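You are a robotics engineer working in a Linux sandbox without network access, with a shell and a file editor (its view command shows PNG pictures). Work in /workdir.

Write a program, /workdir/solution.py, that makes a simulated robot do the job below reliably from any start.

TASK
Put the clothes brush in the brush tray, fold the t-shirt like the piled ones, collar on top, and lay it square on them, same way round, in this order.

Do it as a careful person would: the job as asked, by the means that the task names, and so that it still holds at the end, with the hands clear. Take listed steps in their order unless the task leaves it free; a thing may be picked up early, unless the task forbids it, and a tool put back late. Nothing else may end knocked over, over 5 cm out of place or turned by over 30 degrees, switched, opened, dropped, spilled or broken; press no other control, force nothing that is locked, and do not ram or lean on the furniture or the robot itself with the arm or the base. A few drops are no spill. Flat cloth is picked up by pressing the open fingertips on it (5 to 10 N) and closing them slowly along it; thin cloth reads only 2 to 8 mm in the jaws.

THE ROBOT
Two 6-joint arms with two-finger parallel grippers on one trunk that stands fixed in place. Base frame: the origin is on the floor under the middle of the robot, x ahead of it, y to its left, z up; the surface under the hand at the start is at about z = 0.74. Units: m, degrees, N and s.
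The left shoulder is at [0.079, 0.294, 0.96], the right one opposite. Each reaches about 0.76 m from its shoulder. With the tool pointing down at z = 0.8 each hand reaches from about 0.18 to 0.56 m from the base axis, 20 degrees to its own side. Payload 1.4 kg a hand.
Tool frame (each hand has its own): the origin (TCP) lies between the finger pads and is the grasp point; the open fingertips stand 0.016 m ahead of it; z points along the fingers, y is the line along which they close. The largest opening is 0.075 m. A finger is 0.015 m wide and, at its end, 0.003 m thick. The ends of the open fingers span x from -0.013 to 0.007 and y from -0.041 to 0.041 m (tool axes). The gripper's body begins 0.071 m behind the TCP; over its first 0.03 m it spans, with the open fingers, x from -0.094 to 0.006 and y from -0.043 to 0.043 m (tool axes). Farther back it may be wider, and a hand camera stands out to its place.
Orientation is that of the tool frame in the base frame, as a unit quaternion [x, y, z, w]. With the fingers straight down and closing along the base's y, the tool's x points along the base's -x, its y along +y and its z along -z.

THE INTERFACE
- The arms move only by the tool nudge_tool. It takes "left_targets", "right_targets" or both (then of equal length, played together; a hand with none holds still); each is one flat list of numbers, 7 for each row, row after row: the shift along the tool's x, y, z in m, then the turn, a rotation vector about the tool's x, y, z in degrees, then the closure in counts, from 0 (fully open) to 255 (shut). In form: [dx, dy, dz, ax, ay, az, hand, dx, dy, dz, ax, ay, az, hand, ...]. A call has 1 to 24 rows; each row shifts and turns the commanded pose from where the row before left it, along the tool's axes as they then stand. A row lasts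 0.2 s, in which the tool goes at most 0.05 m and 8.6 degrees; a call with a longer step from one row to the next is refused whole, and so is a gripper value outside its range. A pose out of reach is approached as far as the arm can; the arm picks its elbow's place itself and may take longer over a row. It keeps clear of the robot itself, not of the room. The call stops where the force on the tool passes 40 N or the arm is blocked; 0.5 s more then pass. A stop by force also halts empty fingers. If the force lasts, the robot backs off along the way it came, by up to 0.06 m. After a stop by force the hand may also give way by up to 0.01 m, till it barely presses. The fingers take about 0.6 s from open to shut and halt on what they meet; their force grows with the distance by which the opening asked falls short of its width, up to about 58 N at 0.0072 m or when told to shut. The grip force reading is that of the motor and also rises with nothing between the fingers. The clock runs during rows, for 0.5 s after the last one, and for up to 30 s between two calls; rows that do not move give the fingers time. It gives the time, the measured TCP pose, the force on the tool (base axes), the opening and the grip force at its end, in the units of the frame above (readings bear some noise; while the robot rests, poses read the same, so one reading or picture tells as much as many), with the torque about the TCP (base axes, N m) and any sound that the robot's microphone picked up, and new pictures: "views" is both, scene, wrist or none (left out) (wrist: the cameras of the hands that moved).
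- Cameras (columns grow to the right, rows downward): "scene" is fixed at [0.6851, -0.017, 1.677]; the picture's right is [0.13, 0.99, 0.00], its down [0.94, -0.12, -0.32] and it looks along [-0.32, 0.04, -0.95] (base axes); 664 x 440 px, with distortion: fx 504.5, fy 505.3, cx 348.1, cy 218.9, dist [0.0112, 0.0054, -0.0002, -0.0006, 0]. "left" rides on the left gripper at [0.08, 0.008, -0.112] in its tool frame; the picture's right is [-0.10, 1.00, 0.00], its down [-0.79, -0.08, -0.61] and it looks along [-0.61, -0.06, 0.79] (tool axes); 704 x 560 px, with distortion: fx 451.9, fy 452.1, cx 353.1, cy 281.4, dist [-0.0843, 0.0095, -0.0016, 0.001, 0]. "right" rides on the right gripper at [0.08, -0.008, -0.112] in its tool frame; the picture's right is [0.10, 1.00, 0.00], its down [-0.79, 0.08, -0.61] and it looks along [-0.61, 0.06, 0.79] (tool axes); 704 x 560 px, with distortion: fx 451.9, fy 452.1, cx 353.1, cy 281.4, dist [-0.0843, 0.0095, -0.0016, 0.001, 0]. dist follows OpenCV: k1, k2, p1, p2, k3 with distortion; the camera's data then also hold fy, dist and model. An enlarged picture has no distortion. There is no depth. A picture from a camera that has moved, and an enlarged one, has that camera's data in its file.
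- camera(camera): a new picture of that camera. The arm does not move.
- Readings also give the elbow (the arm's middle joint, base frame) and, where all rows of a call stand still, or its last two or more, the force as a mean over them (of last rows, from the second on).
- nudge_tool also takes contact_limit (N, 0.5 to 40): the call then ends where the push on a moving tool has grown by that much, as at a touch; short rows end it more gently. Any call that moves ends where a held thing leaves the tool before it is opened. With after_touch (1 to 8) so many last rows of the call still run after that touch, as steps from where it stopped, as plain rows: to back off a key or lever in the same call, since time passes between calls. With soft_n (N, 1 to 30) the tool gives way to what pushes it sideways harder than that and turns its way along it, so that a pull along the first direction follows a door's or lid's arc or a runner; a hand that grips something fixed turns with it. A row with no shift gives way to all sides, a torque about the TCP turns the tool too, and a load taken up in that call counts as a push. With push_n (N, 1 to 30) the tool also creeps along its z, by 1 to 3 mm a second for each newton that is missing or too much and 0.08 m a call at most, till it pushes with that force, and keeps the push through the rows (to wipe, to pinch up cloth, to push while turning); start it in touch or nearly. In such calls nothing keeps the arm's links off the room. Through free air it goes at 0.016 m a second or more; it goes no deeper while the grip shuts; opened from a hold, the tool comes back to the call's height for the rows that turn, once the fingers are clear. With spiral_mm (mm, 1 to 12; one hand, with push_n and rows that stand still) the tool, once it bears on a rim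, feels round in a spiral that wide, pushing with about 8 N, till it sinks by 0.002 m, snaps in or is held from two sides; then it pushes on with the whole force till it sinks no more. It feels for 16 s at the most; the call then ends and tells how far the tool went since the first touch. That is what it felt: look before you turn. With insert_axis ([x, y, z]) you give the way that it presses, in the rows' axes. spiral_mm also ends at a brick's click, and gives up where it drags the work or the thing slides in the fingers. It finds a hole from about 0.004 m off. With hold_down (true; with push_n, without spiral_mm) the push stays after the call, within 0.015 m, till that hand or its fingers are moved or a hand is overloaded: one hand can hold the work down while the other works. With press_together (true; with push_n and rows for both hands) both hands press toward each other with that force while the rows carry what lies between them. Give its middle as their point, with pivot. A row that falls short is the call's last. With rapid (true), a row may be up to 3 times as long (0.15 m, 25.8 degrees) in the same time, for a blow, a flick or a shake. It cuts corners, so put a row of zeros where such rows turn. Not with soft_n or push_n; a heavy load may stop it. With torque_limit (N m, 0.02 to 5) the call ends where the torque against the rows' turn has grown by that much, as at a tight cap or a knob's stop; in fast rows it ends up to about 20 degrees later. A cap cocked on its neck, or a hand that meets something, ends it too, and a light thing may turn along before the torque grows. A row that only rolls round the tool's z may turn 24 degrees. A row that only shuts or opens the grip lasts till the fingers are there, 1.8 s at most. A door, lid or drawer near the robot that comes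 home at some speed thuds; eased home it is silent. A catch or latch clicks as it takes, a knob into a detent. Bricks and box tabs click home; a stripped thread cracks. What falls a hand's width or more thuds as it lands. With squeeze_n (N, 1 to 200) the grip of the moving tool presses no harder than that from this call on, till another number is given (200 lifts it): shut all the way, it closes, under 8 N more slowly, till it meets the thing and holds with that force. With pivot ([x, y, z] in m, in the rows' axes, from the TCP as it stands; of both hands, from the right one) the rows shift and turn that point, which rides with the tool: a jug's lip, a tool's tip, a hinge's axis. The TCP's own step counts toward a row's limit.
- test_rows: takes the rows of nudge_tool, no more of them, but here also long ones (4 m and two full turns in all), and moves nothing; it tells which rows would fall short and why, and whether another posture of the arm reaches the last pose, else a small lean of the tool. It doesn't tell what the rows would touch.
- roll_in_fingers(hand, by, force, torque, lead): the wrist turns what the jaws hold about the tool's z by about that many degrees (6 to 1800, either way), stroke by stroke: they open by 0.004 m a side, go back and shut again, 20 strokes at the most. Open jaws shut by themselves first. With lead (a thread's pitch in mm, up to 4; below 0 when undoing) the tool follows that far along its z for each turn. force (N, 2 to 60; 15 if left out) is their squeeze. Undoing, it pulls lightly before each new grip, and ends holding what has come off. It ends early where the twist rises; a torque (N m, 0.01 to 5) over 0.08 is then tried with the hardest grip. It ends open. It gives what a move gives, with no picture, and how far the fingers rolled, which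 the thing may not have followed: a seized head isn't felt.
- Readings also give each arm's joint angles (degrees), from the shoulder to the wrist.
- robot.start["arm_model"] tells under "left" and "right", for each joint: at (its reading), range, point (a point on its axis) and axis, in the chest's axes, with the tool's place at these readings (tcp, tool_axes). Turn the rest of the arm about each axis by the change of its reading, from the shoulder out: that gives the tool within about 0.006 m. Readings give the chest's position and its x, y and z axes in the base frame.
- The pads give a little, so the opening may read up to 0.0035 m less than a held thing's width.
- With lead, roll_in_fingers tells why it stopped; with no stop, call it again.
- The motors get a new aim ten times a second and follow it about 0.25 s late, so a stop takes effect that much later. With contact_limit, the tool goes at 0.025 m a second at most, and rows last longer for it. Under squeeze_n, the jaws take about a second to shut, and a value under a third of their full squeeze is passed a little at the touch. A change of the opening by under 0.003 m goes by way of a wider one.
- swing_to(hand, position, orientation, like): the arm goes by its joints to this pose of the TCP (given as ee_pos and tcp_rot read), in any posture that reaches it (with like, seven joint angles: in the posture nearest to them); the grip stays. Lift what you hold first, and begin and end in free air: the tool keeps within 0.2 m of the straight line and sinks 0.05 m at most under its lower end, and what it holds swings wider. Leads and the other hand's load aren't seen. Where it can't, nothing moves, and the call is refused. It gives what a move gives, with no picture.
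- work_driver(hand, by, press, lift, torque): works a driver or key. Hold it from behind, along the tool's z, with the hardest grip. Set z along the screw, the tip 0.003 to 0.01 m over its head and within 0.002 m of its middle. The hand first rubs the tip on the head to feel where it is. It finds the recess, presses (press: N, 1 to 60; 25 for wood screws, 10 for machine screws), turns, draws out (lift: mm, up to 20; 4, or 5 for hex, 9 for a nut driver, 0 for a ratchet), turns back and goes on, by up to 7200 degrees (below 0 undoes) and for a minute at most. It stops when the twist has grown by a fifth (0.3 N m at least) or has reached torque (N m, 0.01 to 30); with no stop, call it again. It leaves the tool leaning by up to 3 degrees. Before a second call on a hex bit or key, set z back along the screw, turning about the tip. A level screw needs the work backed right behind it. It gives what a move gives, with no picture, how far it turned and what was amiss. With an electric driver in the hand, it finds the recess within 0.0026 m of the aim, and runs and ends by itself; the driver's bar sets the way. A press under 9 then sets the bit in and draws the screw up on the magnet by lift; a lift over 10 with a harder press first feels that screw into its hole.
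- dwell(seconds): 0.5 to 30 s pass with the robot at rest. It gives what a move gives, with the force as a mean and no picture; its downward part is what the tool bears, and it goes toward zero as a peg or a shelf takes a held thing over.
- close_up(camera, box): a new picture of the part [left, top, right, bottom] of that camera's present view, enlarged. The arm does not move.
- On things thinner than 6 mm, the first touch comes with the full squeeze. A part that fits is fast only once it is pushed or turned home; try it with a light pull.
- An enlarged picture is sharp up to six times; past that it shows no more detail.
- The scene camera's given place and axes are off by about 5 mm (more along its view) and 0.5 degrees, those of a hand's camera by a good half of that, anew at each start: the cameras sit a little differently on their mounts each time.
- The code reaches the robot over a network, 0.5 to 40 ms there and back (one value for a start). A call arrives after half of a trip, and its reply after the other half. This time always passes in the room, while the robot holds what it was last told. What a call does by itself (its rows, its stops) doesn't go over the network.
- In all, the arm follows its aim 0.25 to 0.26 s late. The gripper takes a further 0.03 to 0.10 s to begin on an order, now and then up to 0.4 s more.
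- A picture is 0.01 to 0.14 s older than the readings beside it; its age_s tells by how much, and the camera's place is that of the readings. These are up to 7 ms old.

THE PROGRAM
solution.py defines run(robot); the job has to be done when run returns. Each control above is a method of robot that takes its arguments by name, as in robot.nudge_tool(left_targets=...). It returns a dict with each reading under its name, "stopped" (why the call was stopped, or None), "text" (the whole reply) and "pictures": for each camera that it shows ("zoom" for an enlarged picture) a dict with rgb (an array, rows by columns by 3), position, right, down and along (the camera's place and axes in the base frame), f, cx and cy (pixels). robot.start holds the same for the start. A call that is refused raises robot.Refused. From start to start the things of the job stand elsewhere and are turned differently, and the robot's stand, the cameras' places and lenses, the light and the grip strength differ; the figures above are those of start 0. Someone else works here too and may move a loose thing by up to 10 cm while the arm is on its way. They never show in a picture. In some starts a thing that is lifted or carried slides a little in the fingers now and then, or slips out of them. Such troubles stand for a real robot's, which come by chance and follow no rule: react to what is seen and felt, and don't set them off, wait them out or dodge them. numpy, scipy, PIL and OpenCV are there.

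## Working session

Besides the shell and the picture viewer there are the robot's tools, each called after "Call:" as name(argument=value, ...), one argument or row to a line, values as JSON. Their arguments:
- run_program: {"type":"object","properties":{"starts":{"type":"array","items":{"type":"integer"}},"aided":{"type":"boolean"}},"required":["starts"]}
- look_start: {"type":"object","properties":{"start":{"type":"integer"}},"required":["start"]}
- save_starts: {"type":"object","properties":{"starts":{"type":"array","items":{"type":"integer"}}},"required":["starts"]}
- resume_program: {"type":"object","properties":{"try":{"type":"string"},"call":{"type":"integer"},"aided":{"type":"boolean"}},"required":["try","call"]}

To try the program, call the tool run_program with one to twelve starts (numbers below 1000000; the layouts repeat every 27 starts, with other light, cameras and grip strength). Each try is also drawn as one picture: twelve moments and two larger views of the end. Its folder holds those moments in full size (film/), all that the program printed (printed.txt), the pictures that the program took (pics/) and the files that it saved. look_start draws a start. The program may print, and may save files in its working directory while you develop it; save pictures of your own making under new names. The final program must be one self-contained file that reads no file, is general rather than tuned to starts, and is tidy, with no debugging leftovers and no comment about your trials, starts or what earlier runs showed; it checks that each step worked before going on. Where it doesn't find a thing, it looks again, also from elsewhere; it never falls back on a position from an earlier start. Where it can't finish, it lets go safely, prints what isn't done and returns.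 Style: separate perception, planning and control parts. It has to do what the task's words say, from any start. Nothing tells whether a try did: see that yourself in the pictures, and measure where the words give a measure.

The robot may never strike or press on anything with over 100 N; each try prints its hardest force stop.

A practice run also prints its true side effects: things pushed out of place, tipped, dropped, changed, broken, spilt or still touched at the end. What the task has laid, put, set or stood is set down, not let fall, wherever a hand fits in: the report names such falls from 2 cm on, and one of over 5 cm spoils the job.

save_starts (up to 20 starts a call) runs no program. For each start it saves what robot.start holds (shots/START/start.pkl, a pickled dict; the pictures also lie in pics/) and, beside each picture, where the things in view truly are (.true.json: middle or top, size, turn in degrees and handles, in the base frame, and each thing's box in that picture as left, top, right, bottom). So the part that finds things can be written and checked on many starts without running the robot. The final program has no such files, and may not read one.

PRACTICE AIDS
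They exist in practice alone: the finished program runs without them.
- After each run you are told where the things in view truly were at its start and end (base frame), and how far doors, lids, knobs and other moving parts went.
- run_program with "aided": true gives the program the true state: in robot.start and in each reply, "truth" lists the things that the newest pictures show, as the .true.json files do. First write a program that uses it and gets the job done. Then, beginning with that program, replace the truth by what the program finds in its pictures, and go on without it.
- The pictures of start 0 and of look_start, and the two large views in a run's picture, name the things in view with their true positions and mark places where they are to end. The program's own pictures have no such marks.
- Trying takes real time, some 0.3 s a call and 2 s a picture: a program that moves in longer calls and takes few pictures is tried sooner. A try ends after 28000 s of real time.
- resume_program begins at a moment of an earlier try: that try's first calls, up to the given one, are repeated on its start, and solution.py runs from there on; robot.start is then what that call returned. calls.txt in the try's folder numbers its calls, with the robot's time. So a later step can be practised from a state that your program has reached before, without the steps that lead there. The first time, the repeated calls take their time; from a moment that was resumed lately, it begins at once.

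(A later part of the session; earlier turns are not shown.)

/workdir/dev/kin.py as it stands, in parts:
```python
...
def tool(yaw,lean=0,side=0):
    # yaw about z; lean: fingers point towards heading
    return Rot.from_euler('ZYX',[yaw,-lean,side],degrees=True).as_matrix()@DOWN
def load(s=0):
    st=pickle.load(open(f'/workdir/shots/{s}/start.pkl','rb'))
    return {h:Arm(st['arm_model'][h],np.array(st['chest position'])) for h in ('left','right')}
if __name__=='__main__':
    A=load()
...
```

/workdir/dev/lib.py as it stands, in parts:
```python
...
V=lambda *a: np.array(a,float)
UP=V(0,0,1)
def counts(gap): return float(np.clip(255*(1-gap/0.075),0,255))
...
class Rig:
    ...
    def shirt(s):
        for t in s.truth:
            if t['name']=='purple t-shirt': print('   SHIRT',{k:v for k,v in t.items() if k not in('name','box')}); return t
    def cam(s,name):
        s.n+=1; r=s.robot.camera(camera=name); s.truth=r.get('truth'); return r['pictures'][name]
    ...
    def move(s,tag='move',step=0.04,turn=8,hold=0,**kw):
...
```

Call:
run_program(
  starts=[0],
  aided=true,
)

```text
start 0: the program ran to its end; ended at 16 s after 9 calls; force stops 0; side effects: clothes brush was let fall 3 cm into its place; picture: runs/005_start0/film.png
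truly, at the start (base frame, m): clothes brush middle [0.47, 0.14, 0.761], turned -25.0 degrees; brush tray top [0.613, -0.196, 0.744], turned -108.0 degrees; purple t-shirt middle [0.469, 0.24, 0.742], its own corners (two of the hem, then the upper outer ends) [[0.209, 0.058, 0.742], [0.209, 0.422, 0.743], [0.596, 0.515, 0.743], [0.596, -0.035, 0.743]], the middle of its top edge [0.693, 0.24, 0.742], 100% lying open; folded purple t-shirt middle [0.334, -0.216, 0.792], turned -90.0 degrees; folded purple t-shirt middle [0.334, -0.214, 0.771], turned -89.0 degrees; folded purple t-shirt middle [0.337, -0.222, 0.75], turned -91.0 degrees; brush tray middle [0.613, -0.196, 0.752], turned -108.0 degrees
truly, at the end (base frame, m): clothes brush middle [0.611, -0.191, 0.761], turned -85.0 degrees; brush tray top [0.614, -0.196, 0.744], turned -108.0 degrees; purple t-shirt middle [0.468, 0.232, 0.742], its own corners (two of the hem, then the upper outer ends) [[0.215, 0.05, 0.742], [0.212, 0.415, 0.742], [0.593, 0.505, 0.742], [0.593, -0.04, 0.742]], the middle of its top edge [0.688, 0.23, 0.742], 100% lying open; brush tray middle [0.614, -0.196, 0.752], turned -108.0 degrees; folded purple t-shirt middle [0.334, -0.216, 0.792], turned -90.0 degrees; folded purple t-shirt middle [0.334, -0.214, 0.771], turned -89.0 degrees; folded purple t-shirt middle [0.337, -0.222, 0.75], turned -91.0 degrees
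[ 0.514  0.102 -0.852] (array([0.841, 1.165, 0.934, 0.586, 1.891, 1.281]), np.float64(1.8651614585108213e-05))
[1] move t=2.0 real=2 stop=None
      left [0.247 0.45  0.948] err [-4. -1. -2.] ang 1.8 F [-2.3 -1.4 -1.3] gap 0.0753 gf 0.0
[2] move t=4.5 real=6 stop=None
      right [0.439 0.131 0.81 ] err [-6. -4.  0.] ang 2.3 F [-0.1  0.3  0.9] gap 0.075 gf 0.1
[3] move t=5.6 real=12 stop=None
      right [0.469 0.141 0.772] err [-2.  1.  4.] ang 0.2 F [-6.1 -5.3  7.2] gap 0.0749 gf 0.0
[4] move t=8.9 real=42 stop=None
      right [0.474 0.147 0.772] err [4. 7. 4.] ang 1.9 F [-5.2 -5.4  2.9] gap 0.045 gf 15.7
[5] move t=10.3 real=49 stop=None
      right [0.471 0.143 0.841] err [ 1.  2. -6.] ang 0.2 F [ 0.2  0.5 -3. ] gap 0.045 gf 15.4
{'name': 'clothes brush', 'centre': [0.472, 0.144, 0.829], 'size': [0.12, 0.042, 0.035], 'yaw': -29.0, 'tilt': 6, 'foot_top_z': [0.809, 0.848]}
(array([0.277, 1.186, 0.861, 0.963, 2.108, 2.029]), np.float64(3.53321498580136e-05))
[6] move t=13.0 real=55 stop=None
      right [ 0.616 -0.192  0.829] err [2. 3. 1.] ang 1.6 F [-6.6 -2.8  0. ] gap 0.0445 gf 13.0
{'name': 'clothes brush', 'centre': [0.621, -0.197, 0.821], 'size': [0.12, 0.042, 0.035], 'yaw': -100.0, 'tilt': 10, 'foot_top_z': [0.799, 0.844]}
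[7] move t=14.0 real=58 stop=stopped in row 1 (right hand): the force on the tool changed by as much as was asked; the commanded pose now lies on the row's line, as far along as the tool got
      right [ 0.613 -0.194  0.826] err [ 0.  1. 68.] ang 1.0 F [ 4.6  1.3 -1.1] gap 0.0444 gf 12.3
      TEXT ["stopped in row 1 (right hand): the force on the tool changed by as much as was asked; the commanded pose now lies on the row's line, as far along as the tool got"]
{'name': 'clothes brush', 'centre': [0.618, -0.198, 0.817], 'size': [0.12, 0.042, 0.035], 'yaw': -101.0, 'tilt': 10, 'foot_top_z': [0.795, 0.84]}
[8] move t=15.5 real=59 stop=None
      right [ 0.615 -0.194  0.83 ] err [1. 0. 4.] ang 0.3 F [ 1.3 -0.4  1. ] gap 0.0624 gf 0.1
[9] move t=16.5 real=62 stop=None
      right [ 0.605 -0.176  0.881] err [254.  24. -69.] ang 103.2 F [-1.8 -0.9 -2.1] gap 0.0624 gf 0.1
      TEXT ['right hand out of reach, approached as far as the arm can: row 2 (row 2: joint 6 at its end (1 is at the shoulder); short by 0.02 m and 1.0 degrees)']
{'name': 'clothes brush', 'centre': [0.611, -0.191, 0.761], 'size': [0.12, 0.042, 0.035], 'yaw': -85.0, 'tilt': 0, 'foot_top_z': [0.744, 0.779]}
```

```bash
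cd /workdir; cat > dev/mont.py <<'EOF'
import sys,glob,os
from PIL import Image, ImageDraw
# usage: mont.py run cols scale pattern...
run=sorted(glob.glob(f'/workdir/runs/{sys.argv[1]}*'))[-1]; cols=int(sys.argv[2]); sc=float(sys.argv[3])
fs=[]
for p in sys.argv[4:]: fs+=sorted(glob.glob(f'{run}/pics/{p}.png')) or sorted(glob.glob(f'{run}/{p}.png')) or sorted(glob.glob(f'{run}/{p}.jpg'))
ims=[Image.open(f).convert('RGB') for f in fs]
w=int(max(i.width for i in ims)*sc); h=int(max(i.height for i in ims)*sc)
M=Image.new('RGB',(w*cols,h*((len(ims)+cols-1)//cols)))
for k,(f,i) in enumerate(zip(fs,ims)):
    i=i.resize((int(i.width*sc),int(i.height*sc)),Image.LANCZOS); d=ImageDraw.Draw(i); d.rectangle((0,0,110,12),fill=(0,0,0)); d.text((2,0),os.path.basename(f)[:-4],fill=(255,255,0))
    M.paste(i,((k%cols)*w,(k//cols)*h))
M.save('/tmp/m.png'); print(M.size,len(fs))
EOF
ls runs/005*/pics/*.png | xargs -n1 basename | tr '\n' ' '; python3 dev/mont.py 005 4 0.6 '00[2-5]_scene' '00[2-5]_right'
```

```text
000_left.png 000_right.png 000_scene.png 002_right.png 002_scene.png 003_right.png 003_scene.png 004_right.png 004_scene.png 005_right.png 005_scene.png 006_right.png 006_scene.png 007_right.png 007_scene.png 009_right.png 009_scene.png (1688, 672) 8
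```

View /tmp/m.png

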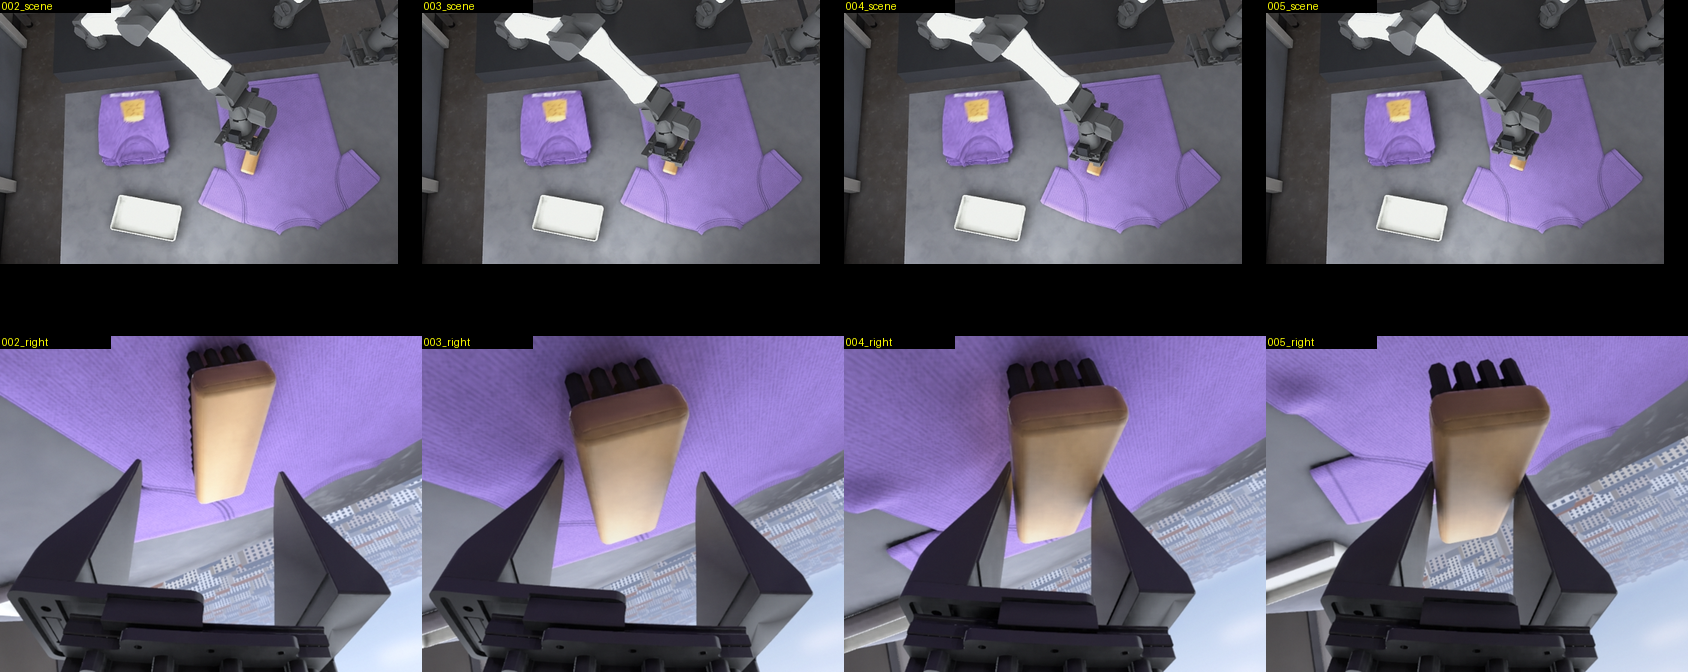

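```bash
cd /workdir; cat > solution.py <<'EOF'
import sys; sys.path.insert(0,'/workdir/dev')
from lib import *
def run(robot):
    g=Rig(robot,(0,counts(0.062)))
    L,Rr=g.h['left'],g.h['right']
    g.move(right=[(V(0.45,-0.2,0.92),tool(0,10))])
    op=counts(0.04)
    RL=tool(-30,35); RR=tool(0,0)
    tipL=V(0.575,-0.028,0.742); tipR=V(0.232,0.056,0.742)
    pL=tipL-0.016*RL[:,2]; pR=tipR-0.016*RR[:,2]
    g.move(left=[(pL+[0,0,0.1],RL,op),(pL+[0,0,0.02],)],right=[(V(0.25,-0.05,0.9),RR,op),(pR+[0,0,0.1],),(pR+[0,0,0.02],)],views='both')
    g.move('push',left=[(None,)]*6,right=[(None,)]*6,push_n=6,views='wrist')
    g.move('close',left=[(None,None,op+(255-op)*k/6) for k in range(1,7)]+[(None,)]*2,right=[(None,None,op+(255-op)*k/6) for k in range(1,7)]+[(None,)]*2,push_n=6,views='both')
    g.shirt()
    g.move('lift',left=[(L.aim+[0,0.02,0.06],)],right=[(Rr.aim+[0,0.01,0.04],)],step=0.02,views='both')
    g.shirt()
EOF
```

```text
(no output)
```

Call:
resume_program(
  try="005_start0",
  call=9,
  aided=true,
)

```text
start 0: the program ran to its end; ended at 31 s after 5 calls; force stops 0; side effects: clothes brush was let fall 3 cm into its place; picture: runs/006_start0/film.png
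truly, at the start (base frame, m): clothes brush middle [0.47, 0.14, 0.761], turned -25.0 degrees; brush tray top [0.613, -0.196, 0.744], turned -108.0 degrees; purple t-shirt middle [0.469, 0.24, 0.742], its own corners (two of the hem, then the upper outer ends) [[0.209, 0.058, 0.742], [0.209, 0.422, 0.743], [0.596, 0.515, 0.743], [0.596, -0.035, 0.743]], the middle of its top edge [0.693, 0.24, 0.742], 100% lying open; folded purple t-shirt middle [0.334, -0.216, 0.792], turned -90.0 degrees; folded purple t-shirt middle [0.334, -0.214, 0.771], turned -89.0 degrees; folded purple t-shirt middle [0.337, -0.222, 0.75], turned -91.0 degrees; brush tray middle [0.613, -0.196, 0.752], turned -108.0 degrees
truly, at the end (base frame, m): clothes brush middle [0.611, -0.191, 0.761], turned -85.0 degrees; brush tray top [0.614, -0.196, 0.744], turned -108.0 degrees; purple t-shirt middle [0.468, 0.232, 0.742], its own corners (two of the hem, then the upper outer ends) [[0.215, 0.05, 0.742], [0.212, 0.415, 0.742], [0.593, 0.505, 0.742], [0.593, -0.04, 0.742]], the middle of its top edge [0.688, 0.23, 0.742], 100% lying open; brush tray middle [0.614, -0.196, 0.752], turned -108.0 degrees; folded purple t-shirt middle [0.334, -0.216, 0.792], turned -90.0 degrees; folded purple t-shirt middle [0.334, -0.214, 0.771], turned -89.0 degrees; folded purple t-shirt middle [0.337, -0.222, 0.75], turned -91.0 degrees
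[1] move t=19.6 real=3 stop=None
      right [ 0.454 -0.201  0.919] err [ 3. -1. -2.] ang 3.9 F [ 7.1  0.7 -0.2] gap 0.0625 gf 0.0
[2] move t=24.1 real=8 stop=None
      left [ 0.565 -0.024  0.816] err [-3. -1. 40.] ang 0.7 F [-1.7  0.1  1.6] gap 0.0399 gf 0.1
      right [0.249 0.001 0.879] err [ 17. -56. 101.] ang 1.6 F [-3.8 -4.1 -0.8] gap 0.04 gf 0.1
      TEXT ['left hand out of reach, approached as far as the arm can: row 17 (row 17: the arm would meet the other arm; short by 0.01 m and 0.0 degrees)', 'right hand out of reach, approached as far as the arm can: row 17 (row 17: the arm would meet the other arm; short by 0.026 m and 0.0 degrees)']
[3] push t=25.8 real=11 stop=None
      left [ 0.575 -0.03   0.804] err [ 7. -7. 28.] ang 0.9 F [-7.4  5.   0. ] gap 0.0399 gf 0.1
      right [0.249 0.001 0.865] err [ 16. -56.  87.] ang 1.7 F [-0.6  0.6  2.2] gap 0.04 gf 0.1
[4] close t=29.1 real=17 stop=None
      left [ 0.586 -0.035  0.79 ] err [ 11.  -5. -14.] ang 0.7 F [-9.3  7.5  2.7] gap 0.0004 gf 44.1
      right [ 0.248 -0.004  0.847] err [ -2.  -5. -18.] ang 1.5 F [ 0.8 -2.4  0.7] gap 0.0 gf 30.4
      TEXT ['the left forearm leant on something, up to 6 N']
   SHIRT {'centre': [0.468, 0.232, 0.742], 'corners': [[0.593, 0.505, 0.742], [0.212, 0.415, 0.742], [0.215, 0.05, 0.742], [0.593, -0.04, 0.742]], 'top_z': 0.75, 'own_corners': [[0.215, 0.05, 0.742], [0.212, 0.415, 0.742], [0.593, 0.505, 0.742], [0.593, -0.04, 0.742]], 'lies_open': 1.0, 'neck': [0.688, 0.23, 0.742]}
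[5] lift t=30.6 real=20 stop=None
      left [ 0.585 -0.015  0.841] err [ -2.  -1. -10.] ang 1.0 F [-2.3  0.6 -2.1] gap 0.0004 gf 43.9
      right [0.249 0.008 0.884] err [ 1.  2. -4.] ang 1.0 F [ 1.8  2.  -2.1] gap 0.0 gf 30.3
      TEXT ['the left forearm leant on something, up to 6 N']
   SHIRT {'centre': [0.468, 0.232, 0.742], 'corners': [[0.593, 0.505, 0.742], [0.212, 0.415, 0.742], [0.215, 0.05, 0.742], [0.593, -0.04, 0.742]], 'top_z': 0.75, 'own_corners': [[0.215, 0.05, 0.742], [0.212, 0.415, 0.742], [0.593, 0.505, 0.742], [0.593, -0.04, 0.742]], 'lies_open': 1.0, 'neck': [0.688, 0.23, 0.742]}
```

```bash
cd /workdir; ls runs/006*/pics/*.png | xargs -n1 basename | tr '\n' ' '; cat runs/006*/calls.txt; python3 dev/mont.py 006 3 0.8 '*_scene' 'film/1[01]*'
```

```text
012_right.png 012_scene.png 014_left.png 014_right.png 014_scene.png 015_left.png 015_right.png 016_left.png 016_right.png 016_scene.png 017_left.png 017_right.png 017_scene.png 1 2.0 s nudge_tool
2 4.5 s nudge_tool
3 5.6 s nudge_tool
4 8.9 s nudge_tool
5 10.3 s nudge_tool
6 13.0 s nudge_tool
7 14.0 s nudge_tool
8 15.5 s nudge_tool
9 16.5 s nudge_tool
10 19.6 s nudge_tool
11 24.1 s nudge_tool
12 25.8 s nudge_tool
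13 29.1 s nudge_tool
14 30.6 s nudge_tool
(1593, 704) 6
```

View /tmp/m.png

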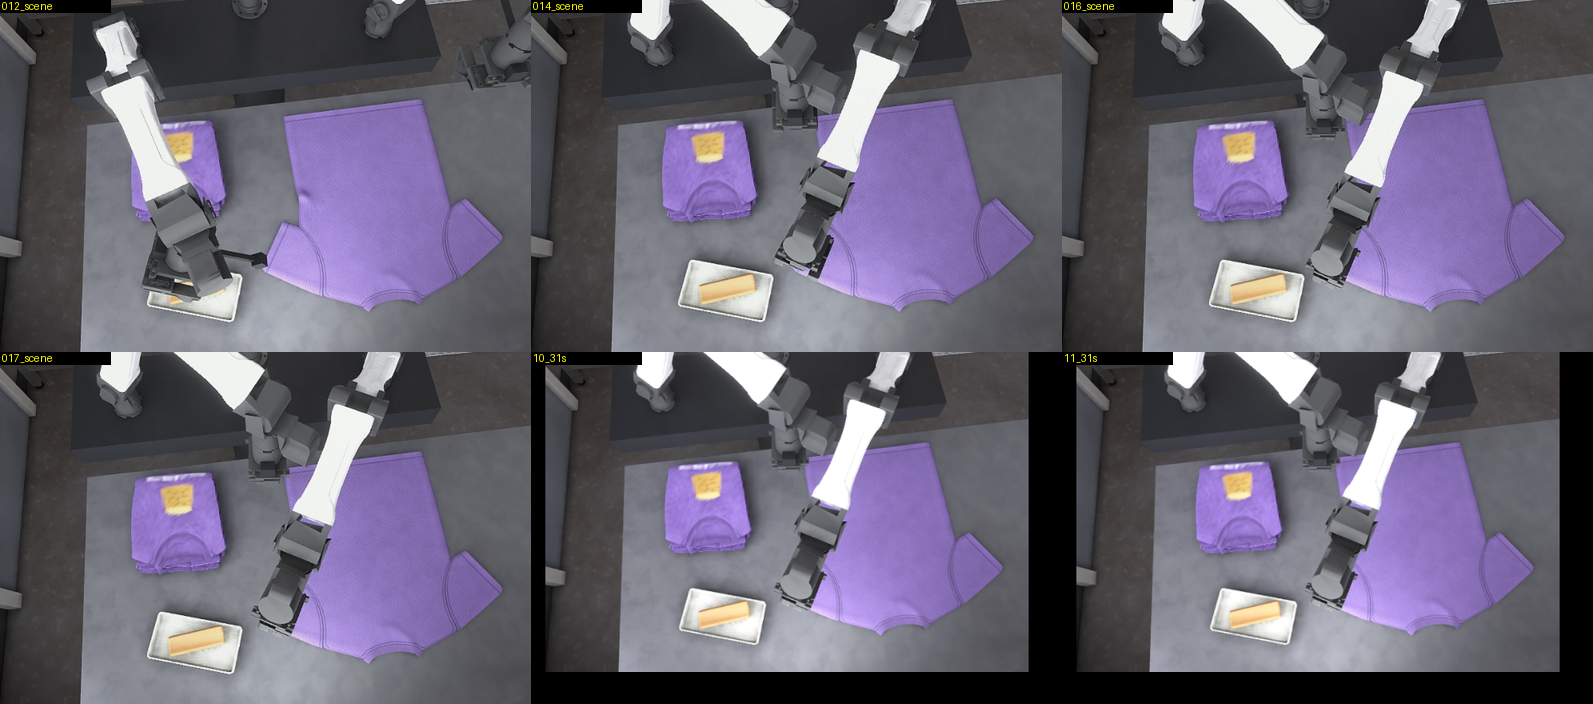

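```bash
cd /workdir; cat >> dev/lib.py <<'EOF'
def tipposes(tip,R): return tip-0.016*R[:,2]
def pinch(g,spec,gap=0.04,push=6,views=None,nclose=6,drift=None):
    op=counts(gap)
    g.move('above',**{n:[(tipposes(t,R)+[0,0,0.06],R,op),(tipposes(t,R)+[0,0,0.006],)] for n,(t,R) in spec.items()},views=views)
    g.move('push',**{n:[(None,)]*6 for n in spec},push_n=push,views=views)
    g.move('close',**{n:[(None if drift is None else g.h[n].aim+drift[n]*k/nclose,None,op+(255-op)*k/nclose) for k in range(1,nclose+1)]+[(None,)] for n in spec},push_n=push,views=views)
def arc(p0,p1,h,n=8,R0=None,R1=None):
    out=[]
    for k in range(1,n+1):
        a=np.pi*k/n; f=(1-np.cos(a))/2
        R=None if R0 is None else R0@Rot.from_rotvec(k/n*Rot.from_matrix(R0.T@R1).as_rotvec()).as_matrix()
        out.append((p0+(p1-p0)*f+UP*h*np.sin(a),R))
    return out
EOF
cat > solution.py <<'EOF'
import sys; sys.path.insert(0,'/workdir/dev')
from lib import *
def run(robot):
    g=Rig(robot,(0,counts(0.062)))
    L,Rr=g.h['left'],g.h['right']
    g.move(right=[(V(0.38,-0.22,0.9),tool(50,25),0)])
    RL=tool(-30,35)
    tip=V(0.572,-0.022,0.742)
    pinch(g,dict(left=(tip,RL)),views='wrist'); g.cam('right'); g.shirt()
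    p0=L.aim.copy(); p1=p0+[0,2*(0.125+0.022),0.012]
    A=arc(p0,p1,0.10,8,RL,tool(0,25))
    for i in range(0,8,2):
        g.move('arc',left=A[i:i+2],step=0.03,views='both'); g.cam('right'); g.shirt()
    g.move('open',left=[(None,None,counts(0.025))],hold=2)
    g.move('up',left=[(L.aim+[0,0,0.08],),(V(0.35,0.42,0.95),tool(0,0))],views='both'); g.cam('right'); g.shirt()
EOF
```

```text
(no output)
```

Call:
resume_program(
  try="006_start0",
  call=10,
  aided=true,
)

```text
start 0: the program ran to its end; ended at 40 s after 16 calls; force stops 0; side effects: clothes brush was let fall 3 cm into its place; picture: runs/007_start0/film.png
truly, at the start (base frame, m): clothes brush middle [0.47, 0.14, 0.761], turned -25.0 degrees; brush tray top [0.613, -0.196, 0.744], turned -108.0 degrees; purple t-shirt middle [0.469, 0.24, 0.742], its own corners (two of the hem, then the upper outer ends) [[0.209, 0.058, 0.742], [0.209, 0.422, 0.743], [0.596, 0.515, 0.743], [0.596, -0.035, 0.743]], the middle of its top edge [0.693, 0.24, 0.742], 100% lying open; folded purple t-shirt middle [0.334, -0.216, 0.792], turned -90.0 degrees; folded purple t-shirt middle [0.334, -0.214, 0.771], turned -89.0 degrees; folded purple t-shirt middle [0.337, -0.222, 0.75], turned -91.0 degrees; brush tray middle [0.613, -0.196, 0.752], turned -108.0 degrees
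truly, at the end (base frame, m): clothes brush middle [0.611, -0.191, 0.761], turned -85.0 degrees; brush tray top [0.614, -0.196, 0.744], turned -108.0 degrees; purple t-shirt middle [0.474, 0.258, 0.744], its own corners (two of the hem, then the upper outer ends) [[0.225, 0.121, 0.747], [0.22, 0.4, 0.742], [0.601, 0.491, 0.741], [0.57, 0.322, 0.756]], the middle of its top edge [0.697, 0.217, 0.742], 74% lying open; folded purple t-shirt middle [0.334, -0.216, 0.792], turned -90.0 degrees; folded purple t-shirt middle [0.334, -0.214, 0.771], turned -89.0 degrees; folded purple t-shirt middle [0.337, -0.222, 0.75], turned -91.0 degrees; brush tray middle [0.614, -0.196, 0.752], turned -108.0 degrees
: [[0.22, 0.036, 0.742], [0.22, 0.4, 0.743], [0.601, 0.491, 0.742], [0.612, -0.042, 0.748]], 'lies_open': 1.0, 'neck': [0.697, 0.217, 0.742]}
[6] arc t=31.5 real=58 stop=None
      left [0.579 0.019 0.822] err [ -2.   1. -13.] ang 1.9 F [ 7.3 -4.  -1.3] gap 0.0024 gf 55.5
   SHIRT {'centre': [0.477, 0.22, 0.746], 'corners': [[0.601, 0.491, 0.742], [0.22, 0.4, 0.742], [0.22, 0.036, 0.742], [0.657, 0.043, 0.754]], 'top_z': 0.81, 'own_corners': [[0.22, 0.036, 0.742], [0.22, 0.4, 0.742], [0.601, 0.491, 0.742], [0.606, 0.004, 0.802]], 'lies_open': 0.98, 'neck': [0.697, 0.217, 0.742]}
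[8] arc t=32.9 real=72 stop=None
      left [0.579 0.124 0.857] err [ -3.   3. -12.] ang 2.5 F [ 7.1 -2.5 -0.3] gap 0.0024 gf 55.3
   SHIRT {'centre': [0.477, 0.232, 0.751], 'corners': [[0.601, 0.491, 0.742], [0.22, 0.4, 0.742], [0.223, 0.058, 0.747], [0.688, 0.111, 0.744]], 'top_z': 0.846, 'own_corners': [[0.218, 0.07, 0.763], [0.22, 0.4, 0.742], [0.601, 0.491, 0.742], [0.61, 0.116, 0.835]], 'lies_open': 0.86, 'neck': [0.697, 0.217, 0.742]}
[10] arc t=34.2 real=85 stop=None
      left [0.57  0.229 0.834] err [-11.   3.  -9.] ang 3.5 F [ 6.8 -1.2 -0.3] gap 0.0024 gf 55.7
   SHIRT {'centre': [0.475, 0.252, 0.75], 'corners': [[0.601, 0.491, 0.742], [0.22, 0.4, 0.742], [0.221, 0.103, 0.753], [0.714, 0.159, 0.743]], 'top_z': 0.826, 'own_corners': [[0.223, 0.117, 0.747], [0.22, 0.4, 0.742], [0.601, 0.491, 0.742], [0.601, 0.224, 0.811]], 'lies_open': 0.76, 'neck': [0.697, 0.217, 0.742]}
[12] arc t=35.5 real=98 stop=None
      left [0.571 0.272 0.769] err [-10.   3.  -5.] ang 3.3 F [-6.5  0.3  2.7] gap 0.0024 gf 55.4
   SHIRT {'centre': [0.475, 0.257, 0.745], 'corners': [[0.601, 0.491, 0.741], [0.22, 0.4, 0.742], [0.221, 0.109, 0.752], [0.714, 0.159, 0.742]], 'top_z': 0.775, 'own_corners': [[0.225, 0.121, 0.747], [0.22, 0.4, 0.742], [0.601, 0.491, 0.741], [0.603, 0.269, 0.752]], 'lies_open': 0.74, 'neck': [0.697, 0.217, 0.742]}
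[14] open t=36.9 real=108 stop=None
      left [0.575 0.273 0.769] err [-7.  4. -5.] ang 2.5 F [0.5 0.3 2.3] gap 0.0248 gf 0.0
[15] up t=39.5 real=119 stop=None
      left [0.352 0.419 0.956] err [ 2. -1.  6.] ang 1.8 F [-2.8 -0.1 -0.9] gap 0.0248 gf 0.0
   SHIRT {'centre': [0.474, 0.258, 0.744], 'corners': [[0.601, 0.491, 0.741], [0.22, 0.4, 0.742], [0.222, 0.109, 0.752], [0.714, 0.159, 0.742]], 'top_z': 0.766, 'own_corners': [[0.225, 0.121, 0.747], [0.22, 0.4, 0.742], [0.601, 0.491, 0.741], [0.57, 0.322, 0.756]], 'lies_open': 0.74, 'neck': [0.697, 0.217, 0.742]}
```

```bash
cd /workdir; cut -c1-300 runs/007*/printed.txt | head -16; ls runs/007*/pics/*.png | xargs -n1 basename | tr '\n' ' '; python3 dev/mont.py 007 3 0.8 '01[5-7]_left' '02*_scene' '03*_scene'; cp /tmp/m.png /tmp/m1.png;  python3 dev/mont.py 007 3 0.8 '01[8-9]_right' '02*_right' '03*_right'
```

```text
[1] move t=21.6 real=2 stop=None
      right [ 0.371 -0.223  0.901] err [-10.  -3.   1.] ang 2.2 F [2.2 0.6 0.7] gap 0.0754 gf 0.1
[2] above t=25.9 real=13 stop=None
      left [ 0.564 -0.017  0.765] err [0. 0. 4.] ang 0.3 F [0.7 0.  1.5] gap 0.0399 gf 0.0
[3] push t=27.7 real=25 stop=None
      left [ 0.573 -0.021  0.762] err [ 8. -4.  1.] ang 1.1 F [-7.1  3.8  6.9] gap 0.0399 gf 0.0
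[4] close t=30.2 real=45 stop=None
      left [ 0.581 -0.026  0.762] err [ 8. -5. -1.] ang 1.3 F [-7.2  4.6  7.4] gap 0.0024 gf 55.8
   SHIRT {'centre': [0.477, 0.217, 0.742], 'corners': [[0.601, 0.491, 0.742], [0.22, 0.4, 0.743], [0.22, 0.036, 0.742], [0.612, -0.042, 0.748]], 'top_z': 0.755, 'own_corners': [[0.22, 0.036, 0.742], [0.22, 0.4, 0.743], [0.601, 0.491, 0.742], [0.612, -0.042, 0.748]], 'lies_open': 1.0, 'neck': [0.697,
[6] arc t=31.5 real=58 stop=None
      left [0.579 0.019 0.822] err [ -2.   1. -13.] ang 1.9 F [ 7.3 -4.  -1.3] gap 0.0024 gf 55.5
   SHIRT {'centre': [0.477, 0.22, 0.746], 'corners': [[0.601, 0.491, 0.742], [0.22, 0.4, 0.742], [0.22, 0.036, 0.742], [0.657, 0.043, 0.754]], 'top_z': 0.81, 'own_corners': [[0.22, 0.036, 0.742], [0.22, 0.4, 0.742], [0.601, 0.491, 0.742], [0.606, 0.004, 0.802]], 'lies_open': 0.98, 'neck': [0.697, 0.
[8] arc t=32.9 real=72 stop=None
      left [0.579 0.124 0.857] err [ -3.   3. -12.] ang 2.5 F [ 7.1 -2.5 -0.3] gap 0.0024 gf 55.3
   SHIRT {'centre': [0.477, 0.232, 0.751], 'corners': [[0.601, 0.491, 0.742], [0.22, 0.4, 0.742], [0.223, 0.058, 0.747], [0.688, 0.111, 0.744]], 'top_z': 0.846, 'own_corners': [[0.218, 0.07, 0.763], [0.22, 0.4, 0.742], [0.601, 0.491, 0.742], [0.61, 0.116, 0.835]], 'lies_open': 0.86, 'neck': [0.697, 
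[10] arc t=34.2 real=85 stop=None
017_left.png 018_left.png 020_left.png 021_right.png 022_left.png 022_scene.png 023_right.png 024_left.png 024_scene.png 025_right.png 026_left.png 026_scene.png 027_right.png 028_left.png 028_scene.png 029_right.png 031_left.png 031_scene.png 032_right.png (1689, 896) 6
(1689, 896) 6
```

View /tmp/m1.png

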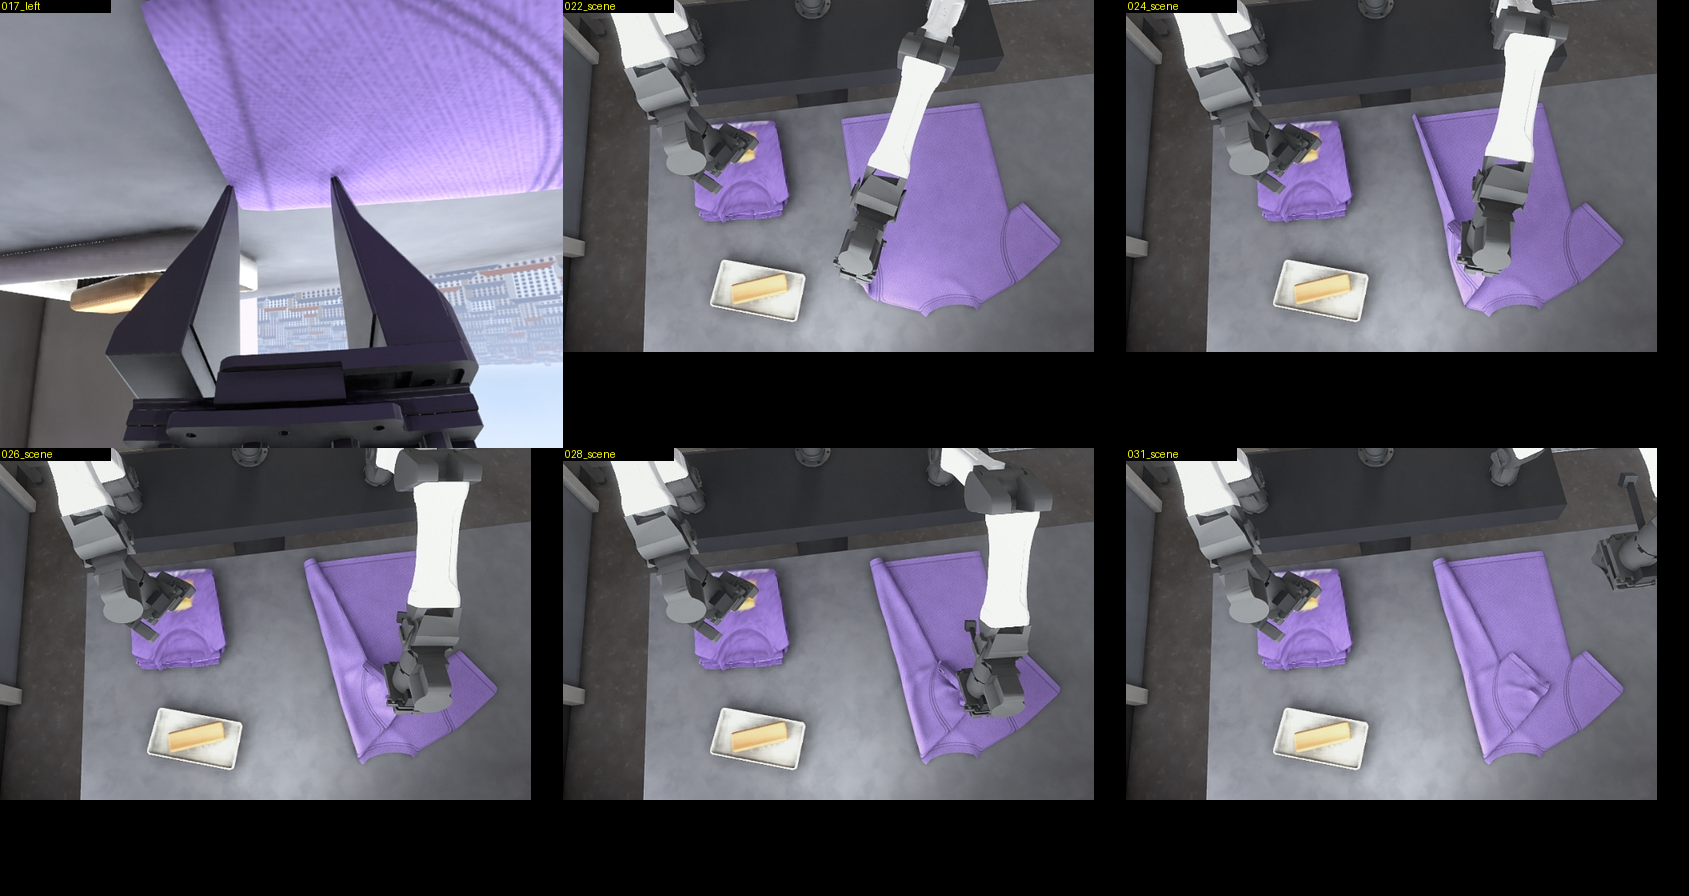

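View /tmp/m.png

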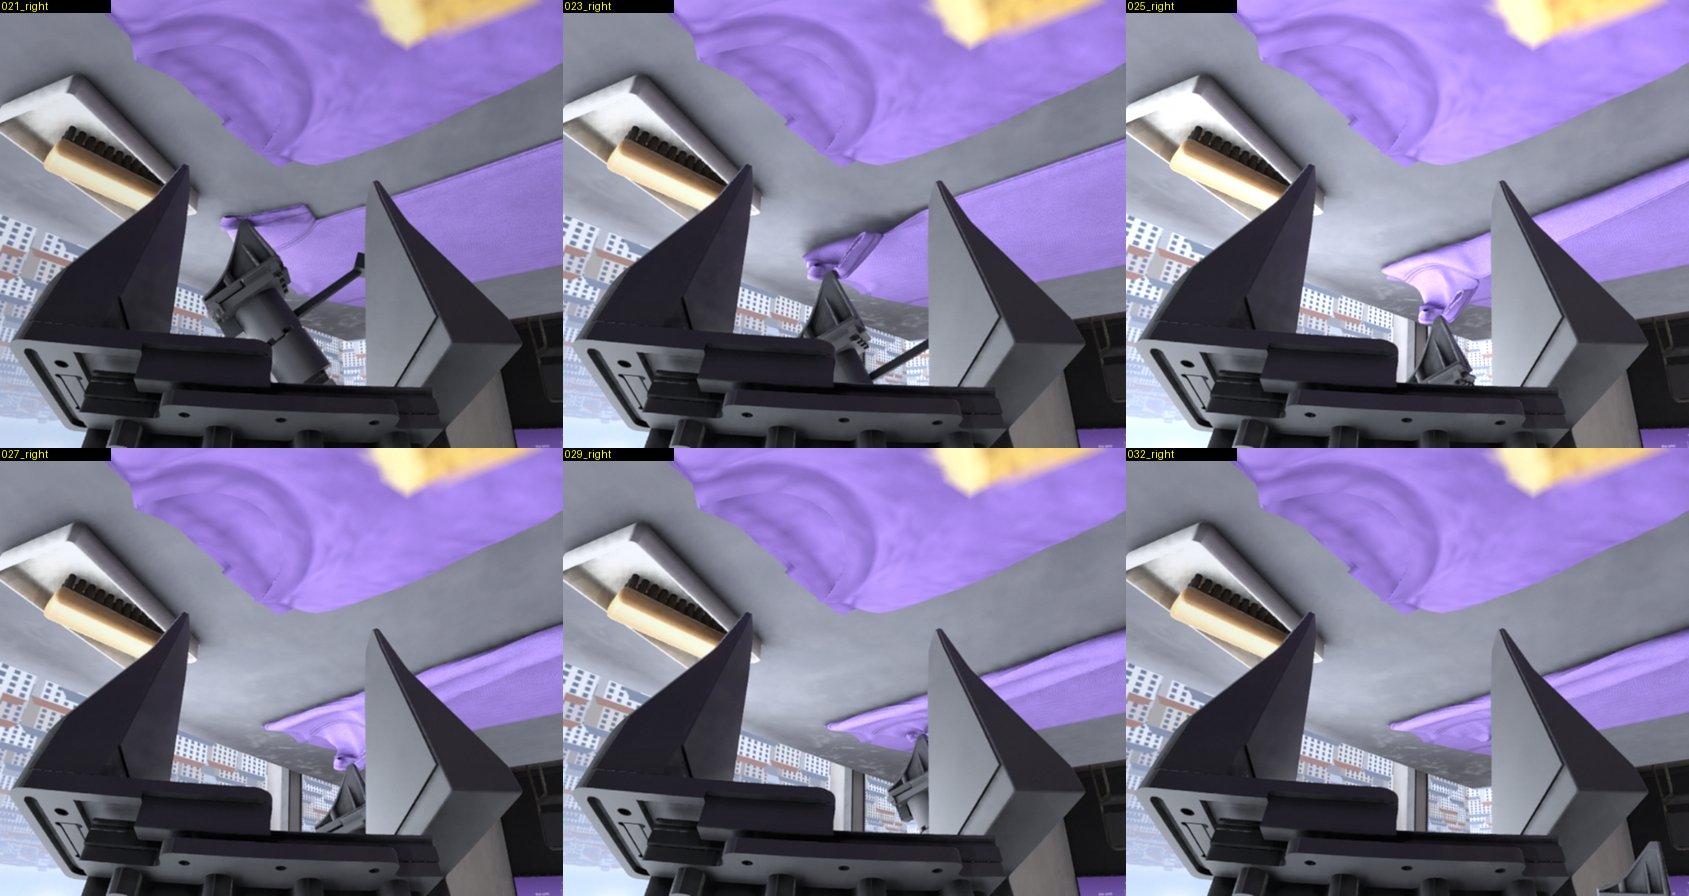

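```bash
cd /workdir/dev; cat > view.py <<'EOF'
import numpy as np, cv2, json, sys, glob, os
from PIL import Image
def loadpic(f):
    p={k:(np.array(v) if isinstance(v,list) else v) for k,v in json.load(open(f[:-4]+'.json')).items()}
    p['rgb']=np.array(Image.open(f).convert('RGB')); return p
def project(p,P):
    d=np.asarray(P,float)-p['position']; z=d@p['along']; x=d@p['right']/z; y=d@p['down']/z
    k1,k2,p1,p2,k3=p.get('dist',np.zeros(5)); r=x*x+y*y; g=1+r*(k1+r*(k2+r*k3))
    u=x*g+2*p1*x*y+p2*(r+2*x*x); v=y*g+p1*(r+2*y*y)+2*p2*x*y
    bad=(z<0.02)|(r>1.5)
    return np.where(bad,-99,u*p['f']+p['cx']),np.where(bad,-99,v*p.get('fy',p['f'])+p['cy'])
def top(p,z=0.743,x=(0.12,0.82),y=(-0.48,0.62),res=0.002):
    X,Y=np.meshgrid(np.arange(x[1],x[0],-res),np.arange(y[1],y[0],-res),indexing='ij')
    u,v=project(p,np.stack([X,Y,np.full_like(X,z)],-1))
    return cv2.remap(p['rgb'],u.astype('f4'),v.astype('f4'),cv2.INTER_CUBIC)
def grid(im,x=(0.12,0.82),y=(-0.48,0.62),res=0.002):
    o=im.copy()
    for a in np.arange(np.ceil(x[0]*10)/10,x[1],0.1):
        r=int(round((x[1]-a)/res)); cv2.line(o,(0,r),(im.shape[1],r),(255,255,0),1)
    for a in np.arange(np.ceil(y[0]*10)/10,y[1],0.1):
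        c=int(round((y[1]-a)/res)); cv2.line(o,(c,0),(c,im.shape[0]),(255,255,0),1)
    o=cv2.addWeighted(o,0.25,im,0.75,0)
    for a in np.arange(np.ceil(x[0]*10)/10,x[1],0.1): cv2.putText(o,'%.1f'%a,(0,int((x[1]-a)/res)),0,0.35,(255,255,0))
    for a in np.arange(np.ceil(y[0]*10)/10,y[1],0.1): cv2.putText(o,'%.1f'%a,(int((y[1]-a)/res),10),0,0.35,(255,255,0))
    return o
if __name__=='__main__':
    run=sorted(glob.glob(f'/workdir/runs/{sys.argv[1]}*'))[-1]; cols=int(sys.argv[2]); res=float(sys.argv[3])
    fs=[]
    for p in sys.argv[4:]: fs+=sorted(glob.glob(f'{run}/pics/{p}.png'))
    ims=[]
    for f in fs:
        im=grid(top(loadpic(f),res=res),res=res); cv2.putText(im,os.path.basename(f)[:-4],(20,28),0,0.5,(255,255,255)); ims.append(im)
    while len(ims)%cols: ims.append(ims[0]*0)
    M=np.vstack([np.hstack(ims[i:i+cols]) for i in range(0,len(ims),cols)])
    Image.fromarray(M).save('/tmp/m.png'); print(M.shape,len(fs))
EOF
python3 view.py 004 1 0.0008 011_scene
```

```text
(875, 1375, 3) 1
```

View /tmp/m.png

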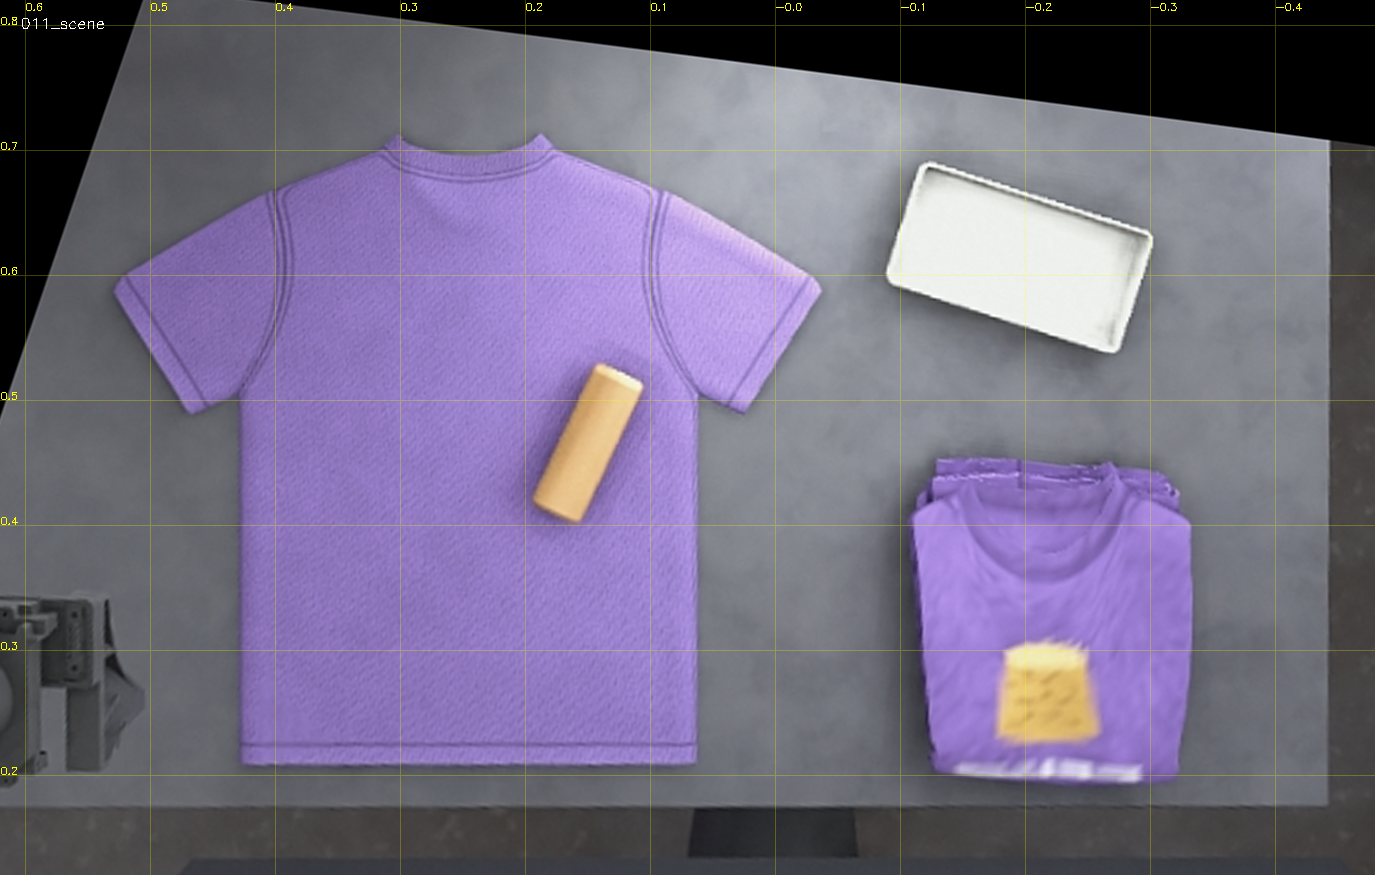

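```bash
cd /workdir/dev; python3 -c "
from view import *
def ray(p,u,v):
    x,y=cv2.undistortPoints(np.array([[[u,v]]],float),np.array([[p['f'],0,p['cx']],[0,p['fy'],p['cy']],[0,0,1]]),p['dist'])[0,0]
    d=p['along']+x*p['right']+y*p['down']; return p['position'],d/np.linalg.norm(d)
def tri(obs):
    A=0;b=0
    for s,u,v in obs:
        o,d=ray(loadpic(f'/workdir/shots/{s}/pics/000_scene.png'),u,v); M=np.eye(3)-np.outer(d,d); A=A+M;b=b+M@o
    return np.linalg.solve(A,b)
print(tri([(0,89,125),(2,154,248),(11,135,333),(19,182,415),(15,144,372)]))
"
cd ..; cat >> dev/lib.py <<'EOF'
def shirtframe(t):
    oc=np.array(t['own_corners']); o=(oc[0]+oc[1])/2; u=np.array(t['neck'])-o; u[2]=0; u/=np.linalg.norm(u); v=np.cross(UP,u)
    o[2]=0.742
    return o,u,v
def pinch2(g,spec,gap=0.04,depth=0.008,views=None,nclose=5,drift=None,high=0.05):
    op=counts(gap)
    g.move('above',**{n:[(tipposes(t,R)+[0,0,high],R,op),(tipposes(t,R)+[0,0,0.012],)] for n,(t,R) in spec.items()},views=views)
    g.move('down',**{n:[(g.h[n].aim+(tipposes(t,R)-g.h[n].pos)*[1,1,0]-[0,0,0.012+depth],)] for n,(t,R) in spec.items()},step=0.01)
    g.move('close',**{n:[(None if drift is None else g.h[n].aim+drift[n]*k/nclose,None,op+(255-op)*k/nclose) for k in range(1,nclose+1)]+[(None,)] for n in spec},views=views)
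EOF
cat > solution.py <<'EOF'
import sys; sys.path.insert(0,'/workdir/dev')
from lib import *
def run(robot):
    g=Rig(robot,(0,counts(0.062)))
    L,Rr=g.h['left'],g.h['right']
    g.move(right=[(V(0.3,-0.35,0.95),tool(30,0),0)],left=[(V(0.3,0.45,0.95),tool(0,0))]); g.cam('scene')
    o,u,v=shirtframe(g.shirt())
    for side in (-1,1):
        R0=tool(0,35 if side<0 else 20); R1=tool(0,20)
        tip=o+0.315*u+side*0.222*v
        pinch2(g,dict(left=(tip,R0)),views='wrist',drift=dict(left=-side*v*0.015)); g.shirt()
        p0=L.pos.copy(); p1=tipposes(o+0.315*u+side*(0.19-0.205)*v,R1)+[0,0,0.02]
        A=arc(p0,p1,0.08,6,R0,R1)
        g.move('arc',left=A,step=0.03); g.shirt()
        g.move('open',left=[(None,None,counts(0.025))],hold=1)
        g.move('up',left=[(L.aim+[0,0,0.08],),(V(0.35,0.48,0.95),tool(0,0))]); g.cam('scene'); g.shirt()
EOF
```

```text
[ 0.16618742 -0.42158295  0.86287779]
```

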